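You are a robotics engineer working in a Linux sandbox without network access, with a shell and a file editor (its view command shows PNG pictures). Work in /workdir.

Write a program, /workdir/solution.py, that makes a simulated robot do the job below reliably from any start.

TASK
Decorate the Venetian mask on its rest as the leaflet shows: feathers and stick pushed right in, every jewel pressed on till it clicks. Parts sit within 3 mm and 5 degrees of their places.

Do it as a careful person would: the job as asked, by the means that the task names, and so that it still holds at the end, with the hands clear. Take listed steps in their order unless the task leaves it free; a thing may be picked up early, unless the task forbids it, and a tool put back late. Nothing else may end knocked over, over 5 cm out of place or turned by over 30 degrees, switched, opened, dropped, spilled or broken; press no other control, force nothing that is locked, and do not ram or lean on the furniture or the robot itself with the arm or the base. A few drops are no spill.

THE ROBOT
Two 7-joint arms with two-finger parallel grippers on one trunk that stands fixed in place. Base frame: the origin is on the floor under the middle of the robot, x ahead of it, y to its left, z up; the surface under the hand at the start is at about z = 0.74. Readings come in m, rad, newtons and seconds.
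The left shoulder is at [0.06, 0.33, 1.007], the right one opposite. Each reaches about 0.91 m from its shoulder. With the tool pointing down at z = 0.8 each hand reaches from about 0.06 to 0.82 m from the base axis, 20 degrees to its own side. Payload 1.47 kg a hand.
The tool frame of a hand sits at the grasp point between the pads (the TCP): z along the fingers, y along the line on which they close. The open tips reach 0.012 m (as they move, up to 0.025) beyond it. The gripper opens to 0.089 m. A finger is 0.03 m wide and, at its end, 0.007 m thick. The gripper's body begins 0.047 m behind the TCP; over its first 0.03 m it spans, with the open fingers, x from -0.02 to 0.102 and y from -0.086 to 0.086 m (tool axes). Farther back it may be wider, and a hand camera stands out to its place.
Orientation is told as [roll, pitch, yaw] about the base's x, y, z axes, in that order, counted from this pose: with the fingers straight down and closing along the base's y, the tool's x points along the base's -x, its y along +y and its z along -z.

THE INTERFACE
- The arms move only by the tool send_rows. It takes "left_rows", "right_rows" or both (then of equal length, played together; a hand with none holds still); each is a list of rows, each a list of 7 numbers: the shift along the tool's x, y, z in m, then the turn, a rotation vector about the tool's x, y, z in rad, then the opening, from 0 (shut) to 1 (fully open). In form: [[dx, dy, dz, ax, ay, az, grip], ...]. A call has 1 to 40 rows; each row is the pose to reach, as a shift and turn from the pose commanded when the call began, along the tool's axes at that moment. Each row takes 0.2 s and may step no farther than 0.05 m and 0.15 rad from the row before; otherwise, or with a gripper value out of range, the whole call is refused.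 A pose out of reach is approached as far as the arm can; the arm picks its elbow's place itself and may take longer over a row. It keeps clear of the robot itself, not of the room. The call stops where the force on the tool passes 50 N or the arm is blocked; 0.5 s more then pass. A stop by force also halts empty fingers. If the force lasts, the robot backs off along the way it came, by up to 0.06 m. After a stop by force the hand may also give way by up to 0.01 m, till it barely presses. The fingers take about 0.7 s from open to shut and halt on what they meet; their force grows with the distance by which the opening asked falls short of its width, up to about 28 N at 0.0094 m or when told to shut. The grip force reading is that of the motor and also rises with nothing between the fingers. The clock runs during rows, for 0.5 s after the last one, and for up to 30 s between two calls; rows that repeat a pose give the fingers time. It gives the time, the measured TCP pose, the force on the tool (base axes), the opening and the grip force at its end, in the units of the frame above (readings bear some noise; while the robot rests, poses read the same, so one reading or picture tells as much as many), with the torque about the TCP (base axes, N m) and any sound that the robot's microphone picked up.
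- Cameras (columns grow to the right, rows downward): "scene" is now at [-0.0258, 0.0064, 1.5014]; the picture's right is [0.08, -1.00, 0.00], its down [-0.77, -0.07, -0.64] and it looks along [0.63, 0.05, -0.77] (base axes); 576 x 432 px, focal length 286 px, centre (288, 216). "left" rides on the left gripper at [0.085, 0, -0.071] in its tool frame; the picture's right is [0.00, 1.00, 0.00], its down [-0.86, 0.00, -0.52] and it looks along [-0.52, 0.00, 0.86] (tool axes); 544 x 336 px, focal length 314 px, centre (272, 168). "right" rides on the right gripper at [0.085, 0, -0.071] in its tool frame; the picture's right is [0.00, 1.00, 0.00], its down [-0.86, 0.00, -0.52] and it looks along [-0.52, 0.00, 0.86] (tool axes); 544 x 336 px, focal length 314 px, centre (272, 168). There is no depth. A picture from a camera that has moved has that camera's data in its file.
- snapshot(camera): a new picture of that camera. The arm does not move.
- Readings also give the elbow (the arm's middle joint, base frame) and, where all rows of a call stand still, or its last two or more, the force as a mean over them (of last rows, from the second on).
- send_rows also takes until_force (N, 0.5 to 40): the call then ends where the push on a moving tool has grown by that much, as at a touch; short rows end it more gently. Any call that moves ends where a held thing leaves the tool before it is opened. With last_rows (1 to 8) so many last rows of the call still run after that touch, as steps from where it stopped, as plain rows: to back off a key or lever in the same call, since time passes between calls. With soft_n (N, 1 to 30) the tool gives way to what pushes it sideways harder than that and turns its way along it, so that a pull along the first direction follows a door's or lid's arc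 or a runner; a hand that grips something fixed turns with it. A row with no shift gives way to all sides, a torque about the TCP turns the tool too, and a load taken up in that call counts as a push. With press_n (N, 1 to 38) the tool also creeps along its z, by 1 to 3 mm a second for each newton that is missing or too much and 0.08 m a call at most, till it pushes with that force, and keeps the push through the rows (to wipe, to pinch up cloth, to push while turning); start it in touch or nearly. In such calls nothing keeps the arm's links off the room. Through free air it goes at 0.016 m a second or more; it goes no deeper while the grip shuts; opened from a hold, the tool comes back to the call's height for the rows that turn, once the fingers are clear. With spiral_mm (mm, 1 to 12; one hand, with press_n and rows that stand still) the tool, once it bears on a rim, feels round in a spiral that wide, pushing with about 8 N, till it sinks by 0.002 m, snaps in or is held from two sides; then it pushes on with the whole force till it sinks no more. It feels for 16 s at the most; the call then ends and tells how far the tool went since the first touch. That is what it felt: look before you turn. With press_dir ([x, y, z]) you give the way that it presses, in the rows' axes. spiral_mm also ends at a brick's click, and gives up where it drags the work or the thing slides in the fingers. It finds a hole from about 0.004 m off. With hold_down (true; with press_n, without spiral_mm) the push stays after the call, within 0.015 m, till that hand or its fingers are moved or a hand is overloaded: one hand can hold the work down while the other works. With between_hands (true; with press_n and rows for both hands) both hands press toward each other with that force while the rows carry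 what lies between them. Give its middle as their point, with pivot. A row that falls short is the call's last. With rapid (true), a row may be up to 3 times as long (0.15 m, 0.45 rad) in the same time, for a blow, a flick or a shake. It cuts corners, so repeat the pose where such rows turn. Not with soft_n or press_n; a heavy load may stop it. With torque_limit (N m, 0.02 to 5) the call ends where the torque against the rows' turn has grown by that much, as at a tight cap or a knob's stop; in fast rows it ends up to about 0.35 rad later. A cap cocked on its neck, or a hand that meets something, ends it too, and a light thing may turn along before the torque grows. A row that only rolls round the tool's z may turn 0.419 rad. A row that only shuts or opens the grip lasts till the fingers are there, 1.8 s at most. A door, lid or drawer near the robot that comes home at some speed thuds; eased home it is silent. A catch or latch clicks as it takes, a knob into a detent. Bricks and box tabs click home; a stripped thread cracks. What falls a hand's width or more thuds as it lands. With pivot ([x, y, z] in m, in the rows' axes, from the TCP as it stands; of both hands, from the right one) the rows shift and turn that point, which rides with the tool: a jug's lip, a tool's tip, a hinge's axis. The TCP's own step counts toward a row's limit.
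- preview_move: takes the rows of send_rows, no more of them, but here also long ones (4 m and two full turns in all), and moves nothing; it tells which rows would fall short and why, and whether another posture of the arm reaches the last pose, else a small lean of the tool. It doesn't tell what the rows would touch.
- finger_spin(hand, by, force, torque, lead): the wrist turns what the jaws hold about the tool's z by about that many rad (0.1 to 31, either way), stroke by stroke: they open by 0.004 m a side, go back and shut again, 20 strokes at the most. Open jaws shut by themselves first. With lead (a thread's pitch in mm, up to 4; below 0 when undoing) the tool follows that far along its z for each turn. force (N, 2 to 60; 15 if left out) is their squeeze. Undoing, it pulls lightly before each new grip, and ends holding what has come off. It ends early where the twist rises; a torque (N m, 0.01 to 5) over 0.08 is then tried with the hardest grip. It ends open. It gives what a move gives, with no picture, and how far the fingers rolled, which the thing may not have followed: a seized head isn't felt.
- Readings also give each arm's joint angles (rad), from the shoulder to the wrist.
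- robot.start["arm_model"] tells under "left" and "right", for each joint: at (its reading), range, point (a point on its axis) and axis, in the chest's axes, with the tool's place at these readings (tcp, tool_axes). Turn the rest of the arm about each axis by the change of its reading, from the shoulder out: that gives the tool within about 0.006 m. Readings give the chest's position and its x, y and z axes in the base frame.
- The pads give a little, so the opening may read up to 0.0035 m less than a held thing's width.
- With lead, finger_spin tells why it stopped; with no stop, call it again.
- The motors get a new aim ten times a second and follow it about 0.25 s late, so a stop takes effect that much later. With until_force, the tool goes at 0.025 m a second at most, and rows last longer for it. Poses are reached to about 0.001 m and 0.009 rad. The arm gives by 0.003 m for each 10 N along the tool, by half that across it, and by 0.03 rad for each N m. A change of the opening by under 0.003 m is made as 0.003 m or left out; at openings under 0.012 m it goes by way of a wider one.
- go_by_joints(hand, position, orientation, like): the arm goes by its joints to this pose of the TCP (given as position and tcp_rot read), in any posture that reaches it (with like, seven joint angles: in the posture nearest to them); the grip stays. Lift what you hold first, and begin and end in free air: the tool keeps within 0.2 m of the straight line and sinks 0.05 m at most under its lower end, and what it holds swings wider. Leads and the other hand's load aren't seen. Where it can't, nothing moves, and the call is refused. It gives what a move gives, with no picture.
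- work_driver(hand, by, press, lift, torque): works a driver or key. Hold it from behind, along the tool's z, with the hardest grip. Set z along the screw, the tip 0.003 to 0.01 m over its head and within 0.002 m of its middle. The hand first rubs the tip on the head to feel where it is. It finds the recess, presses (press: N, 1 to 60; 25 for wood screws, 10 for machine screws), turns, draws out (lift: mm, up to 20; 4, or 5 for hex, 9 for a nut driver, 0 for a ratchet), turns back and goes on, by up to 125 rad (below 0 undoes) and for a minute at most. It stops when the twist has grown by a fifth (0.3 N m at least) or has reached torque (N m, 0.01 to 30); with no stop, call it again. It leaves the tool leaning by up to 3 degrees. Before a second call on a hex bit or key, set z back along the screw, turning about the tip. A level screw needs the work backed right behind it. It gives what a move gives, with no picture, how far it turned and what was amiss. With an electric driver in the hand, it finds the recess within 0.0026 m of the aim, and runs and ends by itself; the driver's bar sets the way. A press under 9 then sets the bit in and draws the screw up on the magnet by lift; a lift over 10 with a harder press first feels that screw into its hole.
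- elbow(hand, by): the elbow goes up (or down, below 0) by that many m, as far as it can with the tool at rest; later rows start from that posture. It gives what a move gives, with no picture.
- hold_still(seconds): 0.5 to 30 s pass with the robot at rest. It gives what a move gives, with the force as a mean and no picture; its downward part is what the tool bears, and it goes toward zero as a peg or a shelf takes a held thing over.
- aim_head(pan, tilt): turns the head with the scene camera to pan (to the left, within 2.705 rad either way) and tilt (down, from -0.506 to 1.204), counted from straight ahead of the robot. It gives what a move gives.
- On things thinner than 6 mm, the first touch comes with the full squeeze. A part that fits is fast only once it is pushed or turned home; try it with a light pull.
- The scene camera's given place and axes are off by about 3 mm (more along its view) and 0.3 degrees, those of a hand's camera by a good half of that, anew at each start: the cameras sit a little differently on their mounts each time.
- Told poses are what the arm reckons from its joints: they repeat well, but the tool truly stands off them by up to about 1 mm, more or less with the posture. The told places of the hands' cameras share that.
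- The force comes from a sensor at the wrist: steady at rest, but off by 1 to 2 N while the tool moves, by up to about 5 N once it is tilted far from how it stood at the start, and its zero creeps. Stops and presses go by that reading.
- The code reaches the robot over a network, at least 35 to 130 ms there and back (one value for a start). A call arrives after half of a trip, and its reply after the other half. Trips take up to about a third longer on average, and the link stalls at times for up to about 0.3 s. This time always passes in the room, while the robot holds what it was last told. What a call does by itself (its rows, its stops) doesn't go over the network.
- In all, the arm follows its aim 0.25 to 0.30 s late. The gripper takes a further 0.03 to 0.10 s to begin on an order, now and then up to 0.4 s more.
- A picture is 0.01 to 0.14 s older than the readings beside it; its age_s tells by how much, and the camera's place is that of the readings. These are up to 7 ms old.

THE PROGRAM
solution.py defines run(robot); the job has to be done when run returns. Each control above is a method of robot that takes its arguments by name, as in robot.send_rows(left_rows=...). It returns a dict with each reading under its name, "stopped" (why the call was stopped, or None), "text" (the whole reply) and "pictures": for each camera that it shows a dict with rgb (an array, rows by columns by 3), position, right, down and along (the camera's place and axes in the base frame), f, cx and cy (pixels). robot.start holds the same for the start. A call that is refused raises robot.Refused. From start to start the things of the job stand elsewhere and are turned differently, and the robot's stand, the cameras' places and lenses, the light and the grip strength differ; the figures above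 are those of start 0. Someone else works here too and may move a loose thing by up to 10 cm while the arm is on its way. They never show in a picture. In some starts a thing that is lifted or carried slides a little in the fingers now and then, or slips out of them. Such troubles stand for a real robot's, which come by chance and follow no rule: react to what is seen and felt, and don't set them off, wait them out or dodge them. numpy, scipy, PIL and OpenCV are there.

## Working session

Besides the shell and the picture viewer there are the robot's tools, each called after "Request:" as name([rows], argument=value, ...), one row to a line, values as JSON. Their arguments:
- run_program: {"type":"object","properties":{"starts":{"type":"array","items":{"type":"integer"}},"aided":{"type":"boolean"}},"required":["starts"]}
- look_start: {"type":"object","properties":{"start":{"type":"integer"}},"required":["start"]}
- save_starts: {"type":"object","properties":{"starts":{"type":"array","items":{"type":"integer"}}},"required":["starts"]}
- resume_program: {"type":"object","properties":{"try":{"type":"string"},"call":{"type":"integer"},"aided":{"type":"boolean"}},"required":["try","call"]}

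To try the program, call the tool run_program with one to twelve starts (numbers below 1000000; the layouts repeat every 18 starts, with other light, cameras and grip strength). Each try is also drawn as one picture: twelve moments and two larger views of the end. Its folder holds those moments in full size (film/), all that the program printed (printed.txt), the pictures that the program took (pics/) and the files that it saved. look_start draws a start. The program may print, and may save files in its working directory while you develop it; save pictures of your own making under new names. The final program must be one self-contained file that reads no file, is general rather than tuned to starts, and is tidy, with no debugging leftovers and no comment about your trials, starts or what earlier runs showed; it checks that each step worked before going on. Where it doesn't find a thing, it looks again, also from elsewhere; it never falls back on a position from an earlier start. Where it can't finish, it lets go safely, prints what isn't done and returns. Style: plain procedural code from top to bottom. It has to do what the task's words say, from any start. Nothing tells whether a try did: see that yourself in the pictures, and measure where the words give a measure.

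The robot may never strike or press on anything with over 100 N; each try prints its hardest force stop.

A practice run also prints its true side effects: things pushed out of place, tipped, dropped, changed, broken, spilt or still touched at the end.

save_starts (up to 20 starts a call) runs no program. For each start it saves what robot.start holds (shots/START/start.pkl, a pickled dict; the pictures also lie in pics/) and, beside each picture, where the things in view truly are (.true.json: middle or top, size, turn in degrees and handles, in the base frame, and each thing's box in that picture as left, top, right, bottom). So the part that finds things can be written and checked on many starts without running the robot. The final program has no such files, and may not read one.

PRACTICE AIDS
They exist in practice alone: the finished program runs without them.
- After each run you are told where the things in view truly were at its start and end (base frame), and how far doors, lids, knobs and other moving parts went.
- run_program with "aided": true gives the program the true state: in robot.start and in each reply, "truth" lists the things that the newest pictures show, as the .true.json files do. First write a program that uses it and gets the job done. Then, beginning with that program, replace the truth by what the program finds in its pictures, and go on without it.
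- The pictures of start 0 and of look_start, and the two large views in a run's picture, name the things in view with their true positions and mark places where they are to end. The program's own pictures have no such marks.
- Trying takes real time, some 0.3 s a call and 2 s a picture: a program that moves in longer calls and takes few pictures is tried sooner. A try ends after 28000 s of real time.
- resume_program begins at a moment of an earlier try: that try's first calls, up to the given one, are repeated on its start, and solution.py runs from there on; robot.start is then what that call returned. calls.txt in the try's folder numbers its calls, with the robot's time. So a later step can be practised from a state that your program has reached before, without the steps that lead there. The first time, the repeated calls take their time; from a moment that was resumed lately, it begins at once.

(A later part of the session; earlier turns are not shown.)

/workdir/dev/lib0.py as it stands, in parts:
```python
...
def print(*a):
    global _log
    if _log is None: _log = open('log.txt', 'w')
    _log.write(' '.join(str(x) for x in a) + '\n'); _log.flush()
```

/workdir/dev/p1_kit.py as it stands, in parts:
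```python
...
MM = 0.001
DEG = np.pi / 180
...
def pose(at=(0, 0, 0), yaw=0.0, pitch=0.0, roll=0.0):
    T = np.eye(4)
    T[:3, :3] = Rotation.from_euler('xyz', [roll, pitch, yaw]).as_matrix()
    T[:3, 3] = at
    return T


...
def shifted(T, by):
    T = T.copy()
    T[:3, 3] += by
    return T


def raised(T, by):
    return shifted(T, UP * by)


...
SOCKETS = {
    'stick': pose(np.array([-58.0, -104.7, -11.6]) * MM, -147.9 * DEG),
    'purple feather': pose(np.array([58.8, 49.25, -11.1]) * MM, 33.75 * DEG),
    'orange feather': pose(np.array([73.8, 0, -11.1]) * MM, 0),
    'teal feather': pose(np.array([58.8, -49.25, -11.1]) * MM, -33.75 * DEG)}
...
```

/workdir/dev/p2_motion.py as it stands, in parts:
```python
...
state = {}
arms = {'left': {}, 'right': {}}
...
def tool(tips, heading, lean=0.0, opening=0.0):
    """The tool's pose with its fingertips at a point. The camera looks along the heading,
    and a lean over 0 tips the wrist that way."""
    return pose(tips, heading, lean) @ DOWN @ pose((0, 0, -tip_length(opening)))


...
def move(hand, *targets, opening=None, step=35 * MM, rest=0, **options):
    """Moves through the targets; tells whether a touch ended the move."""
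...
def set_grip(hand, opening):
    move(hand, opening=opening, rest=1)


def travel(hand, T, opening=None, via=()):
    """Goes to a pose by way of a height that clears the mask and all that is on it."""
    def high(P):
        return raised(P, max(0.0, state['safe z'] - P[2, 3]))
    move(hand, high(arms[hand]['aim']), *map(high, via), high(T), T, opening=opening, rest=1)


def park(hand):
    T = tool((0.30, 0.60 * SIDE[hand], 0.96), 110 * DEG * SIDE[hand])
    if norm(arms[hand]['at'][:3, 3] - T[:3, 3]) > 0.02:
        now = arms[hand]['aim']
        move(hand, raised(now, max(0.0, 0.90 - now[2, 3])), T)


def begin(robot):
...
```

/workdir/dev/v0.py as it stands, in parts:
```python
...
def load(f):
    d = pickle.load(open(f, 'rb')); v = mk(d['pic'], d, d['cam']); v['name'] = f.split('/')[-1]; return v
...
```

```bash
cd /workdir && cat dev/p1_kit.py && cat dev/p2_motion.py
```

```text
"""Decorates the Venetian mask in the leaflet's order: stick and feathers, crown and brows,
frills and petal, then the jewels.

Every part is found by its colour and outline, first in the head camera and then in a hand
camera. The hand cameras are calibrated on the mask itself. Poses are 4 x 4 matrices in metres.
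"""
import cv2
import numpy as np
from numpy.linalg import inv, norm
from scipy import ndimage
from scipy.optimize import least_squares
from scipy.spatial.transform import Rotation

MM = 0.001
DEG = np.pi / 180
UP = np.array([0.0, 0.0, 1.0])


class Trouble(Exception):
    """A step did not work out."""


# ---------------------------------------------------------------- geometry

def pose(at=(0, 0, 0), yaw=0.0, pitch=0.0, roll=0.0):
    T = np.eye(4)
    T[:3, :3] = Rotation.from_euler('xyz', [roll, pitch, yaw]).as_matrix()
    T[:3, 3] = at
    return T


def twist(x):
    """The pose for a shift x[:3] and a rotation vector x[3:6]."""
    T = np.eye(4)
    T[:3, :3] = cv2.Rodrigues(np.array(x[3:6], float))[0]
    T[:3, 3] = x[:3]
    return T


def untwist(T):
    return np.r_[T[:3, 3], Rotation.from_matrix(T[:3, :3]).as_rotvec()]


def shifted(T, by):
    T = T.copy()
    T[:3, 3] += by
    return T


def raised(T, by):
    return shifted(T, UP * by)


def apply(T, points):
    return np.asarray(points) @ T[:3, :3].T + T[:3, 3]


def unit(v):
    return v / (norm(v, axis=-1, keepdims=True) + 1e-12)


def wrap(angle):
    return (angle + np.pi) % (2 * np.pi) - np.pi


def yaw_of(T):
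    return np.arctan2(T[1, 0], T[0, 0])


def tilt_of(T):
    return np.arccos(np.clip(T[2, 2], -1, 1))


def ramp(x, zero, one):
    return np.clip((x - zero) / (one - zero), 0, 1)


def outline(text, mirror=False):
    """A polygon from 'x,y' pairs in mm; with mirror, the text gives its left half."""
    points = np.array([pair.split(',') for pair in text.split()], float) * MM
    return np.vstack([points, points[-2:0:-1] * [1, -1]]) if mirror else points


def circle(centre, radius, count=12):
    angle = np.arange(count) * 2 * np.pi / count
    return np.asarray(centre) + radius * np.c_[np.cos(angle), np.sin(angle)]


# ---------------------------------------------------------------- the kit
# The mask's frame lies in the middle of its top face: x toward the feathers, y to the left.

BOARD_Z, TABLE_Z, PLINTH = -26 * MM, -37 * MM, 8 * MM
BOARD = outline('-189,-420 151,-420 151,420 -189,420')
CARD = 4 * MM

RIM = """61.7,0 61,14.1 60.3,18.4 57.4,28.2 53.7,36.8 47.1,47 40.2,54.9 32.4,61.9 30.4,65 29.5,67.3
    29.1,71.2 29,86.3 28.1,91.8 25.4,103 22.8,110.4 19.3,118.2 12.8,130.1 -3.3,122 -9.6,119.1
    -14.7,117.4 -26.6,114 -33.2,111.3 """
FACE = outline(RIM + """-30.7,106.7 -36.2,103.2 -42,98.6 -48,92.4 -51.6,86 -56.8,74.4 -60,63.1
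    -60.3,55.8 -57.3,40.4 -56.2,29.7 -56.3,22.2 -57.6,15.6 -59.5,10.7 -62.4,5 -66.2,0""", True)
MASK = outline(RIM + '-45.2,102.8 -53.7,93.5 -61.2,77.4 -65.6,59 -61.4,23.5 -66.3,8.7 -73.8,0', True)
EYE = outline("""-14.3,89.6 -12.5,73.4 -12.5,67.1 -14.1,53.8 -15.3,48 -18.6,38 -22.7,30.7 -25.9,26.7
    -30.6,22.4 -39.1,17.4 -42,26.6 -43,31.8 -43.1,41.6 -41.4,52.3 -38.1,61.8 -32.5,71.7 -29.3,76.1
    -24.4,81.6""")
CROWN = outline("""101.7,0 96.4,4.5 88.1,10.7 83.3,13.9 80.3,15.2 77.7,16 69.6,16.4 73.1,20.9
    75.2,24.6 78.7,33.9 68.5,36.1 65.3,36.1 58.9,34.8 62.4,40.5 63.7,44.1 65.6,51.8 58.2,53.2
    55.2,53.3 45.9,51.1 50.2,59.1 53.7,69.8 46.7,69 43,68 34.8,64.6 27.5,50.2 23.4,42.8 17.9,33.6
    13.9,28.2 9.6,23.1 0.6,14.2 -7.3,7.7 -17.3,0""", True)
PETAL = outline("""68.2,0 57,10 49.3,16.3 45.9,18.5 41.6,20.4 35.5,22.2 31,23 25.7,23.1 19.3,21.8
    15.8,20.5 9.5,17.2 -2.1,9.6 -13.4,0""", True)
BROW = outline("""37.7,125.8 35,124.4 31.9,122.1 29.2,119.3 24.9,113.7 21.6,122.5 19.4,126.5 14,133.6
    12.4,123 11.7,115.1 11.5,91.9 10.1,74.9 7.3,59.2 3.4,46.8 -0.5,38.3 -7,28.4 -14.2,20.7
    -19.2,15.8 -27.5,9.4 -40,1.4 -38,0.9 -18.2,0.9 -0.1,14.9 4.3,19.2 12.5,28.1 18.4,36.3 24.8,47.4
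    32,62.1 40.8,77.2 35.6,76.4 31.8,74.4 41.5,92.8 43,97.2 45.8,108.7 39.9,106.6 37.6,105.4
    32.1,101 35.2,108.7 36.4,113.7""")
FRILL = outline("""-16.9,131.2 -24,124.4 -26,121.6 -28.2,115.5 -31.3,120 -36,124.4 -44.2,128.1
    -46.2,118.2 -46.4,113.5 -45.7,107.4 -50.8,109.4 -54.9,110.1 -61,109.6 -65.1,108.6 -62.4,98.6
    -58.5,91.2 -64.1,89.7 -66.4,88.3 -72.1,83 -65,74.6 -61.1,71.9 -53.2,68 -44.7,77.9 -37.5,85.8
    -30,92.7 -24.1,97 -11.2,104 -10.7,112.4 -11.1,118 -12.3,121.8""")

# A feather's or the stick's frame lies in the end that goes in, with x along it.
QUILL = outline('1,4 46,4 46,-4 1,-4')
VANE = outline("""46,0 46.5,1.5 50,3.9 56,6.9 64,9.7 74,12.2 85,13.8 96,14.4 106,14.2 116,13.2 126,11.1
    134,8.5 140,5.6 143.5,2.7 144.6,0""", True)
STICK = outline('0,0 0,4.5 139,4.5 145,7 150,5 152,0', True)

# The tops of the pegs.
PEGS = {name: np.array(top) * MM for name, top in {
    'upper middle': (46.8, 0, 14), 'lower middle': (18.8, 0, 14),
    'left crown': (36.8, 38, 10), 'right crown': (36.8, -38, 10),
    'left inner brow': (10.8, 42, 10), 'right inner brow': (10.8, -42, 10),
    'left outer brow': (22.8, 91, 10), 'right outer brow': (22.8, -91, 10),
    'left frill': (-38.2, 98, 10), 'right frill': (-38.2, -98, 10),
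    'left short': (-52.2, 82, 6), 'right short': (-52.2, -82, 6)}.items()}

# The middle of each socket's mouth, with x pointing out of it.
SOCKETS = {
    'stick': pose(np.array([-58.0, -104.7, -11.6]) * MM, -147.9 * DEG),
    'purple feather': pose(np.array([58.8, 49.25, -11.1]) * MM, 33.75 * DEG),
    'orange feather': pose(np.array([73.8, 0, -11.1]) * MM, 0),
    'teal feather': pose(np.array([58.8, -49.25, -11.1]) * MM, -33.75 * DEG)}

# Flat parts, drawn where they belong: colour, outline, pegs, layer, and the grip (x, y, heading,
# width). The grips put one pad along an edge and the other on a point opposite its middle.
FLATS = {
    'crown': ('purple', CROWN, ['upper middle', 'lower middle', 'left crown', 'right crown'], 1,
              (53.2, 46.7, 61.8, 53.5)),
    'left brow': ('yellow', BROW, ['left inner brow', 'left outer brow'], 1, (28.6, 105, 89.5, 34)),
    'right brow': ('yellow', BROW * [1, -1], ['right inner brow', 'right outer brow'], 1,
                   (28.6, -105, -89.5, 34)),
    'left frill': ('pink', FRILL, ['left frill', 'left short'], 1, (-51.9, 96.3, 46.5, 36.3)),
    'right frill': ('pink', FRILL * [1, -1], ['right frill', 'right short'], 1,
                    (-51.9, -96.3, -46.5, 36.3)),
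    'petal': ('pink', PETAL, ['upper middle', 'lower middle'], 2, (28.3, 0, 0, 46.2))}

# What the cameras look for: layers of (colour, height, thickness, outline, holes).
SHAPES = {'mask': [('white', 0, 0, FACE, [EYE, EYE * [1, -1]])],
          'stick': [('striped', 0, 0, STICK, [])]}
SHAPES.update({name: [(colour, 0, CARD, edge, [circle(PEGS[peg][:2], 2.35 * MM) for peg in pegs])]
               for name, (colour, edge, pegs, _, _) in FLATS.items()})
SHAPES.update({colour + ' feather': [(colour, 0, 0, VANE, []), ('gold', 4 * MM, 8 * MM, QUILL, [])]
               for colour in ('purple', 'orange', 'teal')})

# The jewel for each peg, in the leaflet's order.
JEWELS = {'lower middle': 'red', 'upper middle': 'pearl', 'right crown': 'green',
          'left crown': 'green', 'right inner brow': 'blue', 'left inner brow': 'blue',
          'right outer brow': 'blue', 'left outer brow': 'blue', 'right frill': 'teal',
          'left frill': 'teal'}


# ---------------------------------------------------------------- the arms

DOWN = np.diag([-1.0, 1.0, -1.0, 1.0])
SIDE = {'left': 1, 'right': -1}
OTHER = {'left': 'right', 'right': 'left'}
WIDE = 88.8 * MM
MOUNT = pose((0.085, 0, -0.071), 90 * DEG, 0, -0.5434)

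state = {}
arms = {'left': {}, 'right': {}}


def tip_length(opening):
    """How far the fingertips, which swing on links, reach beyond the TCP."""
    return np.sqrt(0.055 ** 2 - (0.0355 - (WIDE - opening) / 2) ** 2) - 0.030


def tool(tips, heading, lean=0.0, opening=0.0):
    """The tool's pose with its fingertips at a point. The camera looks along the heading,
    and a lean over 0 tips the wrist that way."""
    return pose(tips, heading, lean) @ DOWN @ pose((0, 0, -tip_length(opening)))


def angles(T):
    return Rotation.from_matrix((T @ DOWN)[:3, :3]).as_euler('xyz')


def from_shoulder(hand, point):
    """Level distance and bearing of a point from that arm's shoulder."""
    dx, dy = point[0] - 0.06, point[1] - 0.33 * SIDE[hand]
    return np.hypot(dx, dy), np.arctan2(dy, dx)


def wrist_room(hand, T):
    """How far the wrist stays from the end of its turn at this pose."""
    return abs(wrap(angles(T)[2] - from_shoulder(hand, T[:3, 3])[1]))


def read(reply):
    state['reply'] = reply
    for hand, arm in arms.items():
        roll, pitch, yaw = reply[hand + '_tcp_rot']
        arm['at'] = pose(reply[hand + '_position'], yaw, pitch, roll) @ DOWN
        arm['force'] = np.array(reply[hand + '_contact_force'])
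        arm['opening'] = reply[hand + '_opening']


def track_aim(hand, asked, stopped):
    """Rows count from the commanded pose, which is not told; it lies close to the measured one."""
    arm = arms[hand]
    load = max(0.0, norm(arm['force']) - 3)
    slack = (0.3 * MM if stopped else 0.6 * MM) + 0.3 * MM * load
    gap = asked[:3, 3] - arm['at'][:3, 3]
    turn = untwist(inv(arm['at']) @ asked)[3:]
    turn *= min(0.9, (0.005 + 0.002 * load) / (norm(turn) + 1e-9))
    if stopped or norm(gap) > 5 * MM + slack:
        gap = -arm['force'] * [0.15 * MM, 0.15 * MM, 0.3 * MM] * (load > 0)
    arm['aim'] = shifted(arm['at'] @ twist(np.r_[0, 0, 0, turn]), np.clip(gap, -slack, slack))


def between(hand, A, B, yaw, step):
    """Poses from A to B, turning the way round that the wrist allows; also the yaw reached."""
    a, b = angles(A), angles(B)
    a[2] = yaw
    b[2] = yaw + wrap(b[2] - yaw)
    way = B[:3, 3] - A[:3, 3]
    middle = from_shoulder(hand, B[:3, 3])[1] + SIDE[hand] * np.pi
    if abs(b[2] - middle) > np.pi + (0.6 if abs(b[2] - a[2]) < 0.3 else 0.05):
        b[2] = middle + wrap(b[2] - middle)
    count = int(max(norm(way) / step, norm(b - a) / min(0.13, 12 * step))) + 1
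    shares = np.arange(1, count + 1) / count
    return [pose(A[:3, 3] + way * s, *(a + (b - a) * s)[::-1]) @ DOWN for s in shares], b[2]


def move(hand, *targets, opening=None, step=35 * MM, rest=0, **options):
    """Moves through the targets; tells whether a touch ended the move."""
    arm = arms[hand]
    if opening is not None:
        arm['grip'] = float(np.clip(opening / WIDE, 0, 1))
    poses, yaw = [], arm['yaw']
    for A, B in zip((arm['aim'],) + targets, targets or (arm['aim'],)):
        more, yaw = between(hand, A, B, yaw, step)
        poses += more
    poses += poses[-1:] * rest
    for first in range(0, len(poses), 40):
        part = poses[first:first + 40]
        rows = [untwist(inv(arm['aim']) @ T).tolist() + [arm['grip']] for T in part]
        reply = state['robot'].send_rows(**{hand + '_rows': rows}, **options)
        read(reply)
        track_aim(hand, part[-1], bool(reply['stopped']) or 'press_n' in options)
        note_yaw(hand)
        if reply['stopped'] and options:
            return True
        if reply['stopped']:
            raise Trouble(reply['stopped'])
        off = untwist(inv(arm['at']) @ part[-1])
        if not options and (norm(off[:3]) > 10 * MM or norm(off[3:]) > 0.06):
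            raise Trouble(f'the {hand} arm fell short')
    return False


def note_yaw(hand):
    """Keeps the tool's yaw unwrapped, going by the last joint."""
    arm = arms[hand]
    last_joint = state['reply'][hand + '_joint angles'][6]
    about = from_shoulder(hand, arm['at'][:3, 3])[1] + SIDE[hand] * (np.pi + last_joint)
    arm['yaw'] = about + wrap(angles(arm['aim'])[2] - about)


def toward(hand, T):
    """The command that takes the measured pose to T."""
    return T @ inv(arms[hand]['at']) @ arms[hand]['aim']


def set_grip(hand, opening):
    move(hand, opening=opening, rest=1)


def travel(hand, T, opening=None, via=()):
    """Goes to a pose by way of a height that clears the mask and all that is on it."""
    def high(P):
        return raised(P, max(0.0, state['safe z'] - P[2, 3]))
    move(hand, high(arms[hand]['aim']), *map(high, via), high(T), T, opening=opening, rest=1)


def park(hand):
    T = tool((0.30, 0.60 * SIDE[hand], 0.96), 110 * DEG * SIDE[hand])
    if norm(arms[hand]['at'][:3, 3] - T[:3, 3]) > 0.02:
        now = arms[hand]['aim']
        move(hand, raised(now, max(0.0, 0.90 - now[2, 3])), T)


def begin(robot):
    state.clear()
    state.update({'robot': robot, 'safe z': 0.86, 'done': []})
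    read(robot.start)
    for hand, arm in arms.items():
        arm.update(aim=arm['at'], grip=1.0, mount=MOUNT)
        note_yaw(hand)
```

```bash
cd /workdir && cat dev/dbg.py dev/t5.py dev/v0.py dev/mont.py; ls runs/007_start4 | head -100
```

```text
import pickle as _pk, time as _time
np.set_printoptions(precision=2, suppress=True, linewidth=170)
_log = {'f': None, 'n': 0, 'calls': 0}
def log(*a):
    if _log['f'] is None: _log['f'] = open('log.txt', 'w')
    _log['f'].write(f"[{_log['calls']}] " + ' '.join(str(x) for x in a) + '\n'); _log['f'].flush()
def snap(cam, tag):
    r = state['robot'].snapshot(camera=cam)
    d = {k: v for k, v in {**state['reply'], **r}.items() if k != 'pictures'}
    d['pic'] = r['pictures'][cam]; d['cam'] = cam
    _pk.dump(d, open(f"s{_log['n']:03d}_{cam}_{tag.replace(' ','-')}.pkl", 'wb')); _log['n'] += 1
    for t in r.get('truth', []): TR[t['name'], tuple(np.round(t['centre'],2))] = t
    if cam != 'scene': log(tag, untwist(inv(arms[cam]['at']) @ arms[cam]['aim'])*1e3, state['reply'][cam+'_joint angles'])
TR = {}
def run(robot):
    begin(robot)
    fr = [t for t in robot.start['truth'] if t['name'] == 'left pink frill'][0]['centre']
    M = pose([fr[0] + 0.011, fr[1] - 0.205, 0.777])
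    park('left'); park('right')
    read(robot.aim_head(pan=0.0, tilt=0.98)); snap('scene', 'all')
    for hand in ('right', 'left'):
        s = SIDE[hand]; az = from_shoulder(hand, M[:3, 3])[1]
        for turn, h, ahead in ((300, 70, 0), (210, 70, 0), (120, 70, 0), (45, 25, 20)):
            y = az + s * turn * DEG
            travel(hand, tool(apply(M @ pose(yaw=y), [ahead*MM, 0, h*MM]), y), WIDE); snap(hand, 'cal')
        travel(hand, tool(apply(M, [-.025, 0, .02]), y), 0)
        move(hand, tool(apply(M, [-.025, 0, .005]), y))
        move(hand, tool(apply(M, [-.025, 0, -.006]), y), step=MM, until_force=2.5); snap(hand, 'touch'); log(arms[hand]['at'][2,3], arms[hand]['force'])
        if hand == 'right':
            L = [('purple feather', 129, -242, 90), ('orange feather', 75, -299, -90), ('teal feather', 21, -242, -90), ('stick', -144, -290, -90),
                 ('right brow', -49+25, -335-38, -90), ('right frill', -51-11, -205+3, -46)]
        else:
            L = [('crown', 96, 377, 62), ('petal', 89, 198, 180), ('left brow', -8, 373, 90), ('left frill', -22, 202, 46)]
        for n, x, y, hd in L:
            travel(hand, tool(apply(M, [x*MM, y*MM, .025]), hd*DEG), 60*MM); snap(hand, n)
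        if hand == 'left':
            for y in (0.26, 0.10, -0.08):
                travel(hand, tool(apply(M, [-.16, y, .08]), 180*DEG), WIDE); snap(hand, 'survey')
            for t in [t for t in TR.values() if 'jewel' in t['name'] or 'stud' in t['name']]:
                log(t['name'], t['centre'], t['size'], t['yaw'], t['tilt'], t['foot_top_z'])
                if t['tilt'] or t['centre'][2] < .752 or t['name'] not in state['done']:
                    state['done'].append(t['name'])
                    hd = from_shoulder(hand, t['centre'])[1] + np.random.uniform(.5, 3.5); c = np.array([*t['centre'][:2], t['foot_top_z'][0]])
                    travel(hand, tool(apply(pose(c, hd), [.05, 0, .065]), hd), WIDE); snap(hand, 'ja')
                    move(hand, tool(c + UP * .06, hd), tool(c + UP * .03, hd), rest=1); snap(hand, 'jb')
        park(hand)
import numpy as np, cv2, pickle, glob
from PIL import Image
from scipy.spatial.transform import Rotation as Rot
from scipy.optimize import least_squares
from scipy import ndimage as ndi
R0 = np.diag([-1.0, 1.0, -1.0])
def rpy(r=0, p=0, y=0): return Rot.from_euler('xyz', [r, p, y]).as_matrix() @ R0
def mk(p, d=None, cam=None):
    R = np.array([p['right'], p['down'], p['along']]).T
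    u, _, vt = np.linalg.svd(R)
    v = dict(rgb=p['rgb'], R=u @ vt, p=np.array(p['position']), f=p['f'], c=np.array([p['cx'], p['cy']]) - 0.5, d=d, cam=cam)
    if d is not None and str(cam) + '_position' in d:
        v['tp'] = np.array(d[cam + '_position']); v['tR'] = rpy(*d[cam + '_tcp_rot'])
    return v
def load(f):
    d = pickle.load(open(f, 'rb')); v = mk(d['pic'], d, d['cam']); v['name'] = f.split('/')[-1]; return v
def proj(v, P):
    q = (np.asarray(P) - v['p']) @ v['R']
    return q[..., :2] / q[..., 2:] * v['f'] + v['c']
def back(v, uv, z):
    uv = np.asarray(uv, float)
    d = np.concatenate([(uv - v['c']) / v['f'], np.ones(uv.shape[:-1] + (1,))], -1) @ v['R'].T
    return v['p'] + d * ((z - v['p'][2]) / d[..., 2:])
def ortho(v, c, hx, hy, res):
    # rows: x descending, cols: y descending (as the robot sees it)
    X, Y = np.meshgrid(c[0] - np.arange(-round(hx/res), round(hx/res) + 1) * res, c[1] - np.arange(-round(hy/res), round(hy/res) + 1) * res, indexing='ij')
    uv = proj(v, np.stack([X, Y, X * 0 + c[2]], -1)).astype(np.float32)
    return cv2.remap(v['rgb'], uv[..., 0], uv[..., 1], cv2.INTER_CUBIC)
def save(a, n='a'): Image.fromarray(np.clip(a,0,255).astype(np.uint8)).save(f'/workdir/pics/{n}.png')
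np.set_printoptions(precision=2,suppress=True,linewidth=170)
_a=0.5434
RC=np.array([[0,1,0],[-np.cos(_a),0,-np.sin(_a)],[-np.sin(_a),0,np.cos(_a)]]).T; CAM=np.array([0.085,0,-0.071])
def resample(C, step, closed=True):
    if closed: C=np.vstack([C,C[:1]])
    s=np.r_[0,np.cumsum(np.linalg.norm(np.diff(C,axis=0),axis=1))]
    t=np.linspace(0,s[-1],int(s[-1]/step),endpoint=False)
    return np.stack([np.interp(t,s,C[:,k]) for k in range(C.shape[1])],1)
def edges(v, img, P, T, L):
    """offset (px) along the image normal to the strongest falling edge; T = tangents, outside to the right of travel seen from above"""
    u=proj(v,P); t=proj(v,P+T*1e-4)-u; t/=np.linalg.norm(t,axis=1,keepdims=True)
    N=np.cross(T,[0,0,1.]); n=np.stack([t[:,1],-t[:,0]],1); n*=np.sign(((proj(v,P+N*1e-4)-u)*n).sum(1))[:,None]
    s=np.arange(-L-1,L+1.01,0.25)
    q=u[:,None]+n[:,None]*s[None,:,None]
    pr=sum(ndi.map_coordinates(img,[q[...,1]+k*t[:,None,1],q[...,0]+k*t[:,None,0]],order=3,mode='nearest') for k in (-1,0,1))/3
    g=-ndi.gaussian_filter1d(pr,2.4,axis=1,order=1)*4
    k=g[:,4:-4].argmax(1)+4; i=np.arange(len(u)); a,b,c=g[i,k-1],g[i,k],g[i,k+1]
    off=s[k]+0.25*np.clip((a-c)/(2*(a-2*b+c)-1e-9),-1,1)
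    ok=(u[:,0]>4)&(u[:,0]<539)&(u[:,1]>4)&(u[:,1]<331)&(b>=a)&(b>=c)
    ok&=~((u[:,1]>208)&(np.abs(u[:,0]-272)>105))
    return u+n*off[:,None], n, b*ok
import sys,glob,pickle,numpy as np,cv2
from PIL import Image
def load(f):
    return pickle.load(open(f,'rb'))['pic']['rgb'] if f.endswith('pkl') else np.array(Image.open(f).convert('RGB'))
out,cols,sc=sys.argv[1],int(sys.argv[2]),float(sys.argv[3])
ims=[]
for f in sys.argv[4:]:
    im=cv2.resize(load(f),None,fx=sc,fy=sc,interpolation=cv2.INTER_CUBIC if sc>=1 else cv2.INTER_AREA)
    cv2.putText(im,f.split('/')[-1][:-4],(3,12),0,0.4,(255,255,0),1); ims.append(im)
H=max(i.shape[0] for i in ims);W=max(i.shape[1] for i in ims)
ims=[np.pad(i,((0,H-i.shape[0]),(0,W-i.shape[1]),(0,0))) for i in ims]
while len(ims)%cols: ims.append(ims[0]*0)
Image.fromarray(np.vstack([np.hstack(ims[i:i+cols]) for i in range(0,len(ims),cols)])).save(out)
calls.txt
film
film.png
log.txt
pics
printed.txt
s000_scene_all.pkl
s001_right_cal.pkl
s002_right_cal.pkl
s003_right_cal.pkl
s004_right_cal.pkl
s005_right_touch.pkl
s006_right_purple-feather.pkl
s007_right_orange-feather.pkl
s008_right_teal-feather.pkl
s009_right_stick.pkl
s010_right_right-brow.pkl
s011_right_right-frill.pkl
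s012_left_cal.pkl
s013_left_cal.pkl
s014_left_cal.pkl
s015_left_cal.pkl
s016_left_touch.pkl
s017_left_crown.pkl
s018_left_petal.pkl
s019_left_left-brow.pkl
s020_left_left-frill.pkl
s021_left_survey.pkl
s022_left_survey.pkl
s023_left_survey.pkl
s024_left_ja.pkl
s025_left_jb.pkl
s026_left_ja.pkl
s027_left_jb.pkl
s028_left_ja.pkl
s029_left_jb.pkl
s030_left_ja.pkl
s031_left_jb.pkl
s032_left_ja.pkl
s033_left_jb.pkl
s034_left_ja.pkl
s035_left_jb.pkl
solution.py
```

```bash
cd /workdir && rm -f dev/cal2.pkl dev/mask0.pkl dev/mask1.pkl; rm -f pics/a.png pics/b.png; python3 dev/mont.py pics/a.png 3 1 runs/007_start4/s00[0-9]*.pkl runs/007_start4/s01[01]*.pkl; python3 dev/mont.py pics/b.png 3 1 runs/007_start4/s01[6-9]*.pkl runs/007_start4/s02[0-7]*.pkl; cat runs/007_start4/log.txt; df -h /workdir | tail -1
```

```text
[0] cal [-0.68  0.24  0.6  -0.    1.8  -1.92] [0.262, 0.56, 0.628, 1.672, -0.372, 1.03, 2.328]
[0] cal [ 0.44 -0.51  0.13 -1.8  -0.   -0.67] [0.063, 0.675, 0.906, 1.658, -0.583, 1.1, 0.885]
[0] cal [ 0.32 -0.02  0.42  3.6   0.01 -3.19] [-0.072, 0.84, 1.15, 1.635, -0.813, 1.216, -0.56]
[0] cal [ 0.11  0.6   0.43  1.8   0.   -1.38] [-0.094, 1.054, 1.23, 1.581, -1.031, 1.269, -1.819]
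[0] touch [ 0.    0.    0.   -1.8  -0.   -0.48] [-0.129, 1.051, 1.239, 1.742, -1.075, 1.201, -1.703]
[0] 0.801 [-0.2  0.1  0.4]
[0] purple feather [ 0.2   0.2   0.23  1.33 -3.34  3.47] [-0.152, 0.565, 0.525, 1.772, -0.354, 0.902, 2.094]
[0] orange feather [-0.4  -0.3   0.32 -1.8  -2.7  -0.18] [-0.82, 0.665, 1.155, 2.035, -0.757, 0.956, -0.833]
[0] teal feather [ 0.   -0.   -0.28 -1.8  -1.8  -1.98] [-0.801, 0.576, 1.23, 2.182, -0.719, 0.89, -0.695]
[0] stick [-0.6  -0.6  -0.6   0.   -2.7  -1.98] [-1.698, 0.637, 2.019, 2.773, -0.789, 0.852, -0.572]
[0] right brow [ 0.   -0.4  -0.57 -1.8  -1.8  -1.98] [-1.466, 0.599, 1.566, 2.443, -0.813, 0.883, -0.88]
[0] right frill [-0.43 -0.42 -0.28  0.   -2.7  -2.83] [-0.948, 0.635, 1.506, 2.381, -0.841, 0.913, -1.194]
[0] cal [-0.29  0.6  -0.6  -3.6  -0.   -2.46] [0.155, 0.187, 0.398, 2.124, -0.093, 0.85, 2.161]
[0] cal [ 0.6   0.09 -0.57 -2.7  -1.8  -1.01] [0.03, 0.197, 0.529, 2.122, -0.138, 0.852, 0.623]
[0] cal [ 0.1  -0.2  -0.18 -1.77  4.44  1.48] [-0.117, 0.223, 0.684, 2.117, -0.192, 0.862, -0.904]
[0] cal [-0.3  -0.01 -0.48  1.3  -2.57 -4.08] [-0.265, 0.426, 0.819, 2.082, -0.429, 0.81, -2.087]
[0] touch [0.  0.  0.  1.8 1.8 2.4] [-0.253, 0.374, 0.826, 2.238, -0.436, 0.691, -2.011]
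[0] 0.8009 [0.  0.5 0.6]
[0] crown [ 0.16 -0.76 -0.07  0.   -2.7  -0.09] [-0.731, 0.426, 0.525, 1.977, -0.286, 0.813, -2.107]
[0] petal [ 0.2  -0.6  -0.08  0.9  -0.    1.43] [-0.216, 0.333, 0.333, 2.068, -0.155, 0.763, 0.215]
[0] left brow [ 0.   -0.6   0.43 -1.8   0.    1.98] [-0.564, 0.089, 0.271, 2.388, -0.038, 0.667, -1.834]
[0] left frill [-0.85 -0.02  0.42  3.6  -0.    1.93] [-0.321, 0.003, 0.445, 2.491, -0.003, 0.651, -2.211]
[0] survey [ 0.4   0.2  -0.28 -2.7   3.6   0.36] [-0.644, -0.794, 0.628, 2.85, 0.503, 1.042, -0.447]
[0] survey [ 0.4  -0.1   0.42  0.    0.    0.37] [-0.443, -0.803, 0.949, 2.71, 0.717, 1.098, -0.051]
[0] survey [ 0.5  -0.4  -0.18  1.8  -0.    0.37] [-0.651, -0.667, 1.445, 2.313, 0.775, 1.077, 0.326]
[0] red jewel [0.363, 0.142, 0.758] [0.019, 0.019, 0.014] -90.0 0 [0.751, 0.765]
[0] ja [ 0.1  -0.31  0.03 -1.8   0.    1.29] [-0.394, -0.485, 0.927, 2.737, 0.55, 0.789, -1.0]
[0] jb [-0.08 -0.27  0.22  0.    0.    1.29] [-0.665, -0.183, 1.26, 2.641, 0.323, 0.581, -0.747]
[0] green jewel [0.363, 0.187, 0.757] [0.014, 0.014, 0.012] -90.0 0 [0.751, 0.763]
[0] ja [-0.08 -0.32  0.12 -0.   -1.8   2.05] [-0.391, -0.353, 0.721, 2.719, 0.354, 0.723, -1.693]
[0] jb [ 0.17 -0.23  0.6  -1.8  -1.8   2.06] [-0.389, -0.195, 0.873, 2.717, 0.284, 0.567, -1.487]
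[0] blue jewel [0.353, 0.219, 0.757] [0.014, 0.014, 0.012] 131.0 0 [0.751, 0.763]
[0] ja [ 0.13 -0.5   0.03 -1.8  -2.7  -0.6 ] [-0.283, -0.232, 0.538, 2.66, 0.192, 0.695, -2.449]
[0] jb [ 0.11 -0.16  0.23 -1.8  -2.7  -0.6 ] [-0.244, -0.244, 0.654, 2.789, 0.286, 0.569, -2.389]
[0] blue jewel [0.353, 0.286, 0.757] [0.014, 0.014, 0.012] 77.0 0 [0.751, 0.763]
[0] teal jewel [0.355, 0.396, 0.757] [0.014, 0.014, 0.012] -131.0 0 [0.751, 0.763]
[0] ja [ 0.24  0.1   0.12  0.    0.   -0.37] [-0.803, -0.449, 0.461, 2.836, 0.293, 0.735, -1.609]
[0] jb [-0.72  0.02  0.52  0.    0.   -2.17] [-0.791, -0.288, 0.632, 2.824, 0.316, 0.574, -1.452]
[0] blue jewel [0.318, 0.232, 0.757] [0.014, 0.014, 0.012] -90.0 0 [0.751, 0.763]
[0] blue jewel [0.318, 0.277, 0.757] [0.014, 0.014, 0.012] -90.0 0 [0.751, 0.763]
[0] white pearl stud [0.275, -0.031, 0.747] [0.014, 0.014, 0.014] 51.0 0 [0.74, 0.754]
[0] ja [-0.11 -0.46 -0.48  2.7   1.8  -1.46] [-0.445, -0.407, 1.44, 2.529, 0.602, 0.77, -1.0]
[0] jb [ 0.52 -0.37 -0.48  1.8   1.8  -1.46] [-0.869, -0.461, 1.925, 2.388, 0.693, 0.714, -0.991]
[0] green jewel [0.276, 0.196, 0.746] [0.014, 0.014, 0.012] 145.0 128 [0.735, 0.758]
[0] ja [ 0.51 -0.68  0.03 -2.7   1.8  -0.08] [-0.133, -0.686, 0.627, 3.0, 0.541, 0.799, -1.735]
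[0] jb [-0.09 -0.59  0.53 -2.7   1.8  -0.08] [-0.096, -0.475, 0.829, 2.974, 0.637, 0.595, -1.592]
/dev/vda        252G  1.8G   80G   3% /
```

View /workdir/pics/a.png

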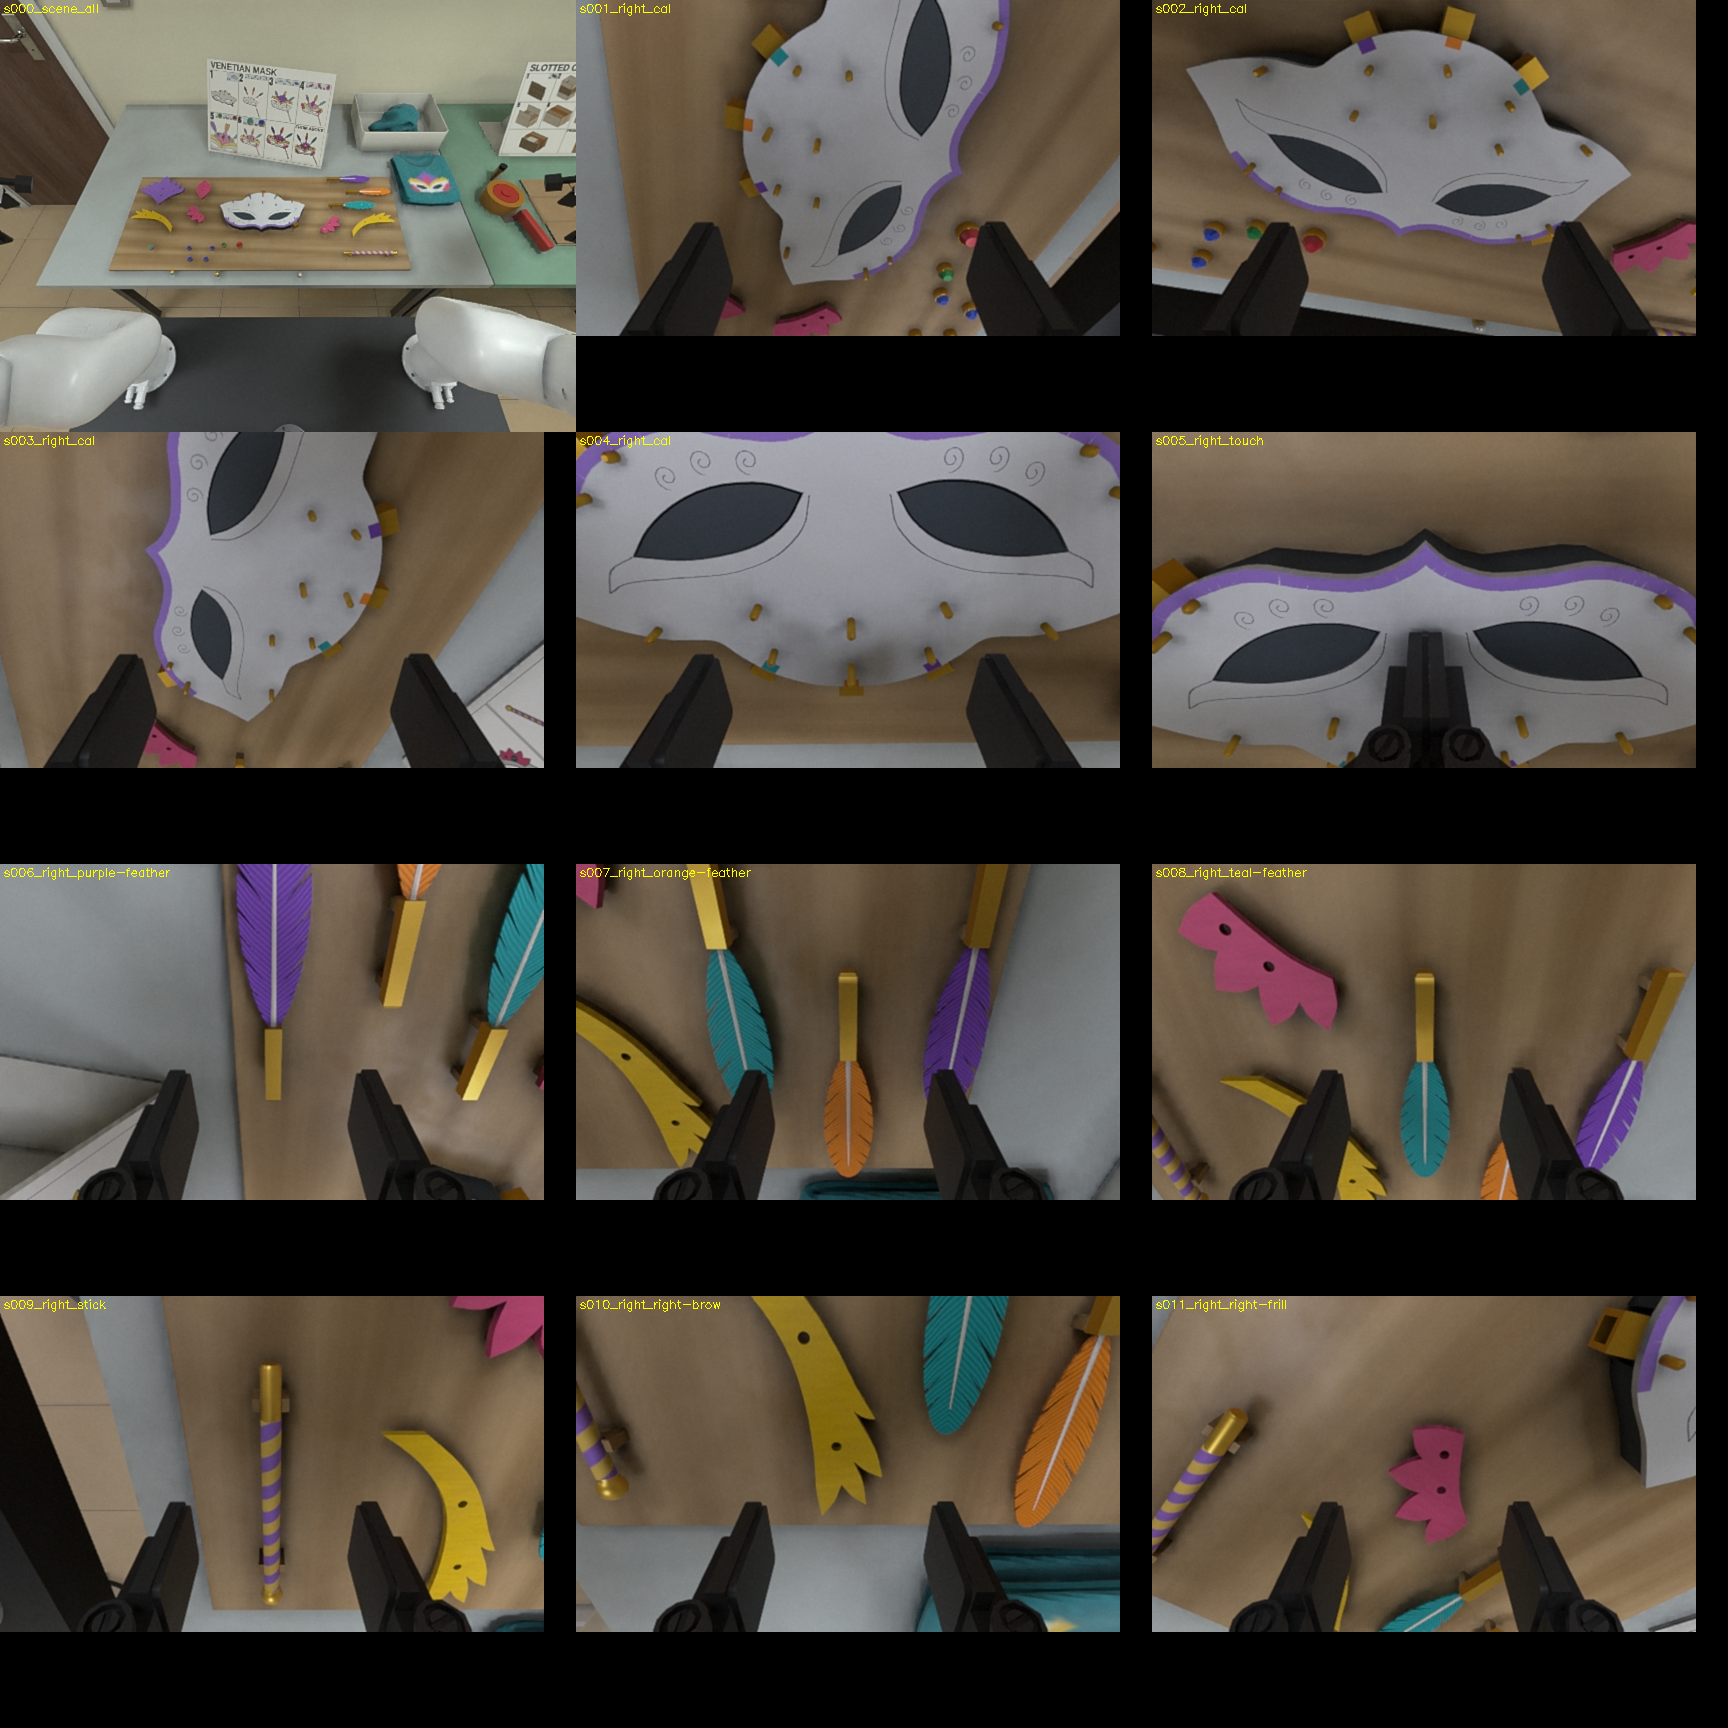

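View /workdir/pics/b.png

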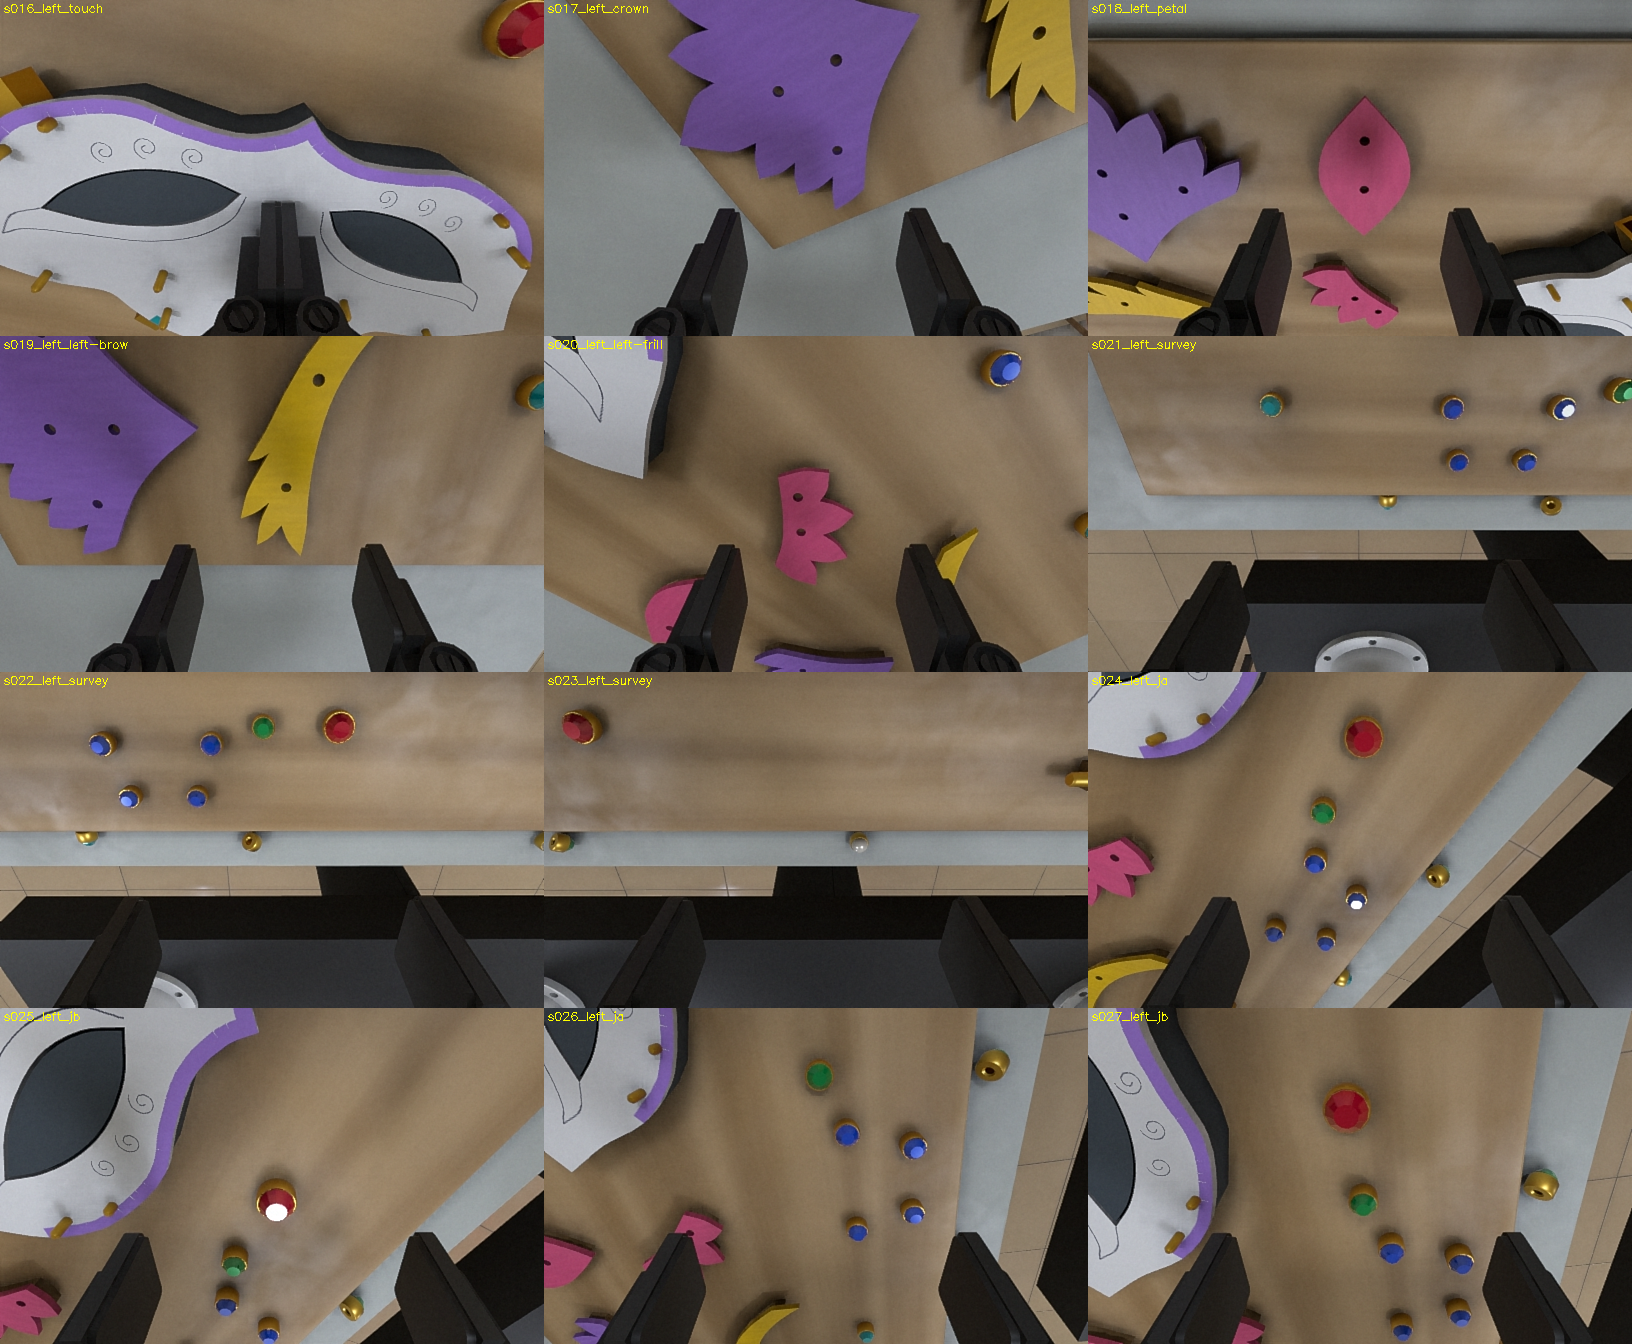

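```bash
cd /workdir && head -5 runs/007_start4/calls.txt && python3 - <<'E'
import pickle
for s in range(18):
    d=pickle.load(open(f'shots/{s}/start.pkl','rb'))
    import json,glob
    T={}
    for f in glob.glob(f'shots/{s}/pics/*.true.json'):
        j=json.load(open(f))
        for t in (j if isinstance(j,list) else j.get('things',[])): T[t['name']]=t
    m=[t for n,t in T.items() if 'frill' in n and 'left' in n]
    if s==0: print(T.keys(), m)
    if m: c=m[0].get('centre') or m[0].get('middle'); print(s, round(c[0]+.011,3), round(c[1]-.205,3))
E
cat > dev/dbg.py <<'E'

import pickle as _pk, time as _time
np.set_printoptions(precision=2, suppress=True, linewidth=170)
_log = {'f': None, 'n': 0, 'calls': 0}
def log(*a):
    if _log['f'] is None: _log['f'] = open('log.txt', 'w')
    _log['f'].write(f"[{_log['calls']}] " + ' '.join(str(x) for x in a) + '\n'); _log['f'].flush()
class Spy:
    def __init__(s, r): s._r = r; s.start = r.start; s.Refused = r.Refused
    def __getattr__(s, n):
        f = getattr(s._r, n)
        def g(**k):
            _log['calls'] += 1
            r = f(**k)
            o = {a: b for a, b in k.items() if not a.endswith('rows')}
            if n == 'send_rows' and (o or r.get('stopped') or r.get('sound')):
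                h = 'left' if 'left_rows' in k else 'right'
                extra = {a: b for a, b in r.items() if not a.startswith(('left_', 'right_', 'chest', 'head', 'text', 'pictures', 'truth', 't'))}
                log('   ', h, o, r[h + '_position'], r[h + '_contact_force'], r[h + '_opening'], extra)
            return r
        return g
E
cat > dev/t6.py <<'E'
def snap(cam, tag):
    r = state['robot'].snapshot(camera=cam)
    d = {k: v for k, v in {**state['reply'], **r}.items() if k != 'pictures'}
    d['pic'] = r['pictures'][cam]; d['cam'] = cam
    _pk.dump(d, open(f"s{_log['n']:03d}_{cam}_{tag.replace(' ','-')}.pkl", 'wb')); _log['n'] += 1
    return r.get('truth', [])
def tell(tr, *names):
    for t in tr:
        if any(n in t['name'] for n in names): log('      truth', t['name'], t['centre'], t['yaw'], t['tilt'], t['foot_top_z'])
def run(robot):
    robot = Spy(robot)
    begin(robot); state['safe z'] = .845
    fr = [t for t in robot.start['truth'] if t['name'] == 'left pink frill'][0]['centre']
    M = pose([fr[0] + 0.011, fr[1] - 0.205, 0.777]); log(M[:3,3]*1e3)
    park('left')
    h = 'right'
    for name, c, L, at, flip in (('stick', (-144, -311), 152, 50, 0), ('teal feather', (21, -278), 146, 36, 0), ('orange feather', (75, -335), 146, 36, 0), ('purple feather', (129, -278), 146, 36, 1)):
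        P = M @ pose(np.array([c[0], c[1] + L / 2, -12]) * MM, -90 * DEG)
        G = tool((at * MM, 0, -6.5 * MM), np.pi * flip, 0, 8 * MM)
        travel(h, raised(P @ G, .03), 26 * MM); tell(snap(h, name + ' pre'), name)
        move(h, P @ G, step=8 * MM, rest=1)
        set_grip(h, 0); log(name, 'grip', arms[h]['opening'], arms[h]['force'], state['reply'][h + '_grasp_force'])
        move(h, raised(P @ G, .05), step=10 * MM, rest=1); tell(snap(h, name + ' held'), name)
        S = M @ SOCKETS[name]
        via = [shifted(P @ G, (-c[0] * MM - .02, 0, 0)), shifted(S @ G, (-.08, -.05, 0))] if name != 'stick' else []
        travel(h, S @ pose((4 * MM, 0, 0)) @ G, via=via); tell(snap(h, name + ' hover'), name, 'mask')
        for F in (4, 12, 25, 38):
            move(h, S @ pose((-30 * MM, 0, 0)) @ G, step=1.5 * MM, until_force=F)
            log(name, F, 'depth', (inv(S) @ arms[h]['at'] @ inv(G))[:3, 3] * 1e3); tell(snap(h, name + f' in{F}'), name, 'mask')
        set_grip(h, 26 * MM)
        move(h, raised(arms[h]['aim'], .05), step=10 * MM, rest=1); tell(snap(h, name + ' after'), name, 'mask')
    park(h); snap('scene', 'end')
E
cat dev/p1_kit.py dev/p2_motion.py dev/dbg.py dev/t6.py > solution.py
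```

```text
1 3.9 s send_rows
2 8.9 s send_rows
3 10.1 s aim_head
4 10.2 s snapshot
5 16.5 s send_rows
dict_keys(['lilac crown', 'pink petal', 'left yellow brow', 'left pink frill', 'right yellow brow', 'right pink frill', 'purple feather', 'orange feather', 'teal feather', 'gold stick', 'red jewel', 'card mask', 'mask work board', 'mask leaflet']) [{'name': 'left pink frill', 'centre': [0.466, 0.335, 0.761], 'size': [0.063, 0.061, 0.004], 'yaw': -90.0, 'tilt': 0, 'foot_top_z': [0.759, 0.763], 'box': [261, 59, 316, 114]}]
0 0.477 0.13
1 0.427 -0.07
2 0.527 -0.02
3 0.527 -0.07
4 0.477 0.08
5 0.577 0.03
6 0.527 0.03
7 0.577 0.03
8 0.527 0.03
9 0.477 0.08
10 0.577 -0.07
11 0.527 -0.07
12 0.527 -0.02
13 0.477 0.08
14 0.477 0.08
15 0.477 -0.02
16 0.427 -0.07
17 0.527 0.03
```

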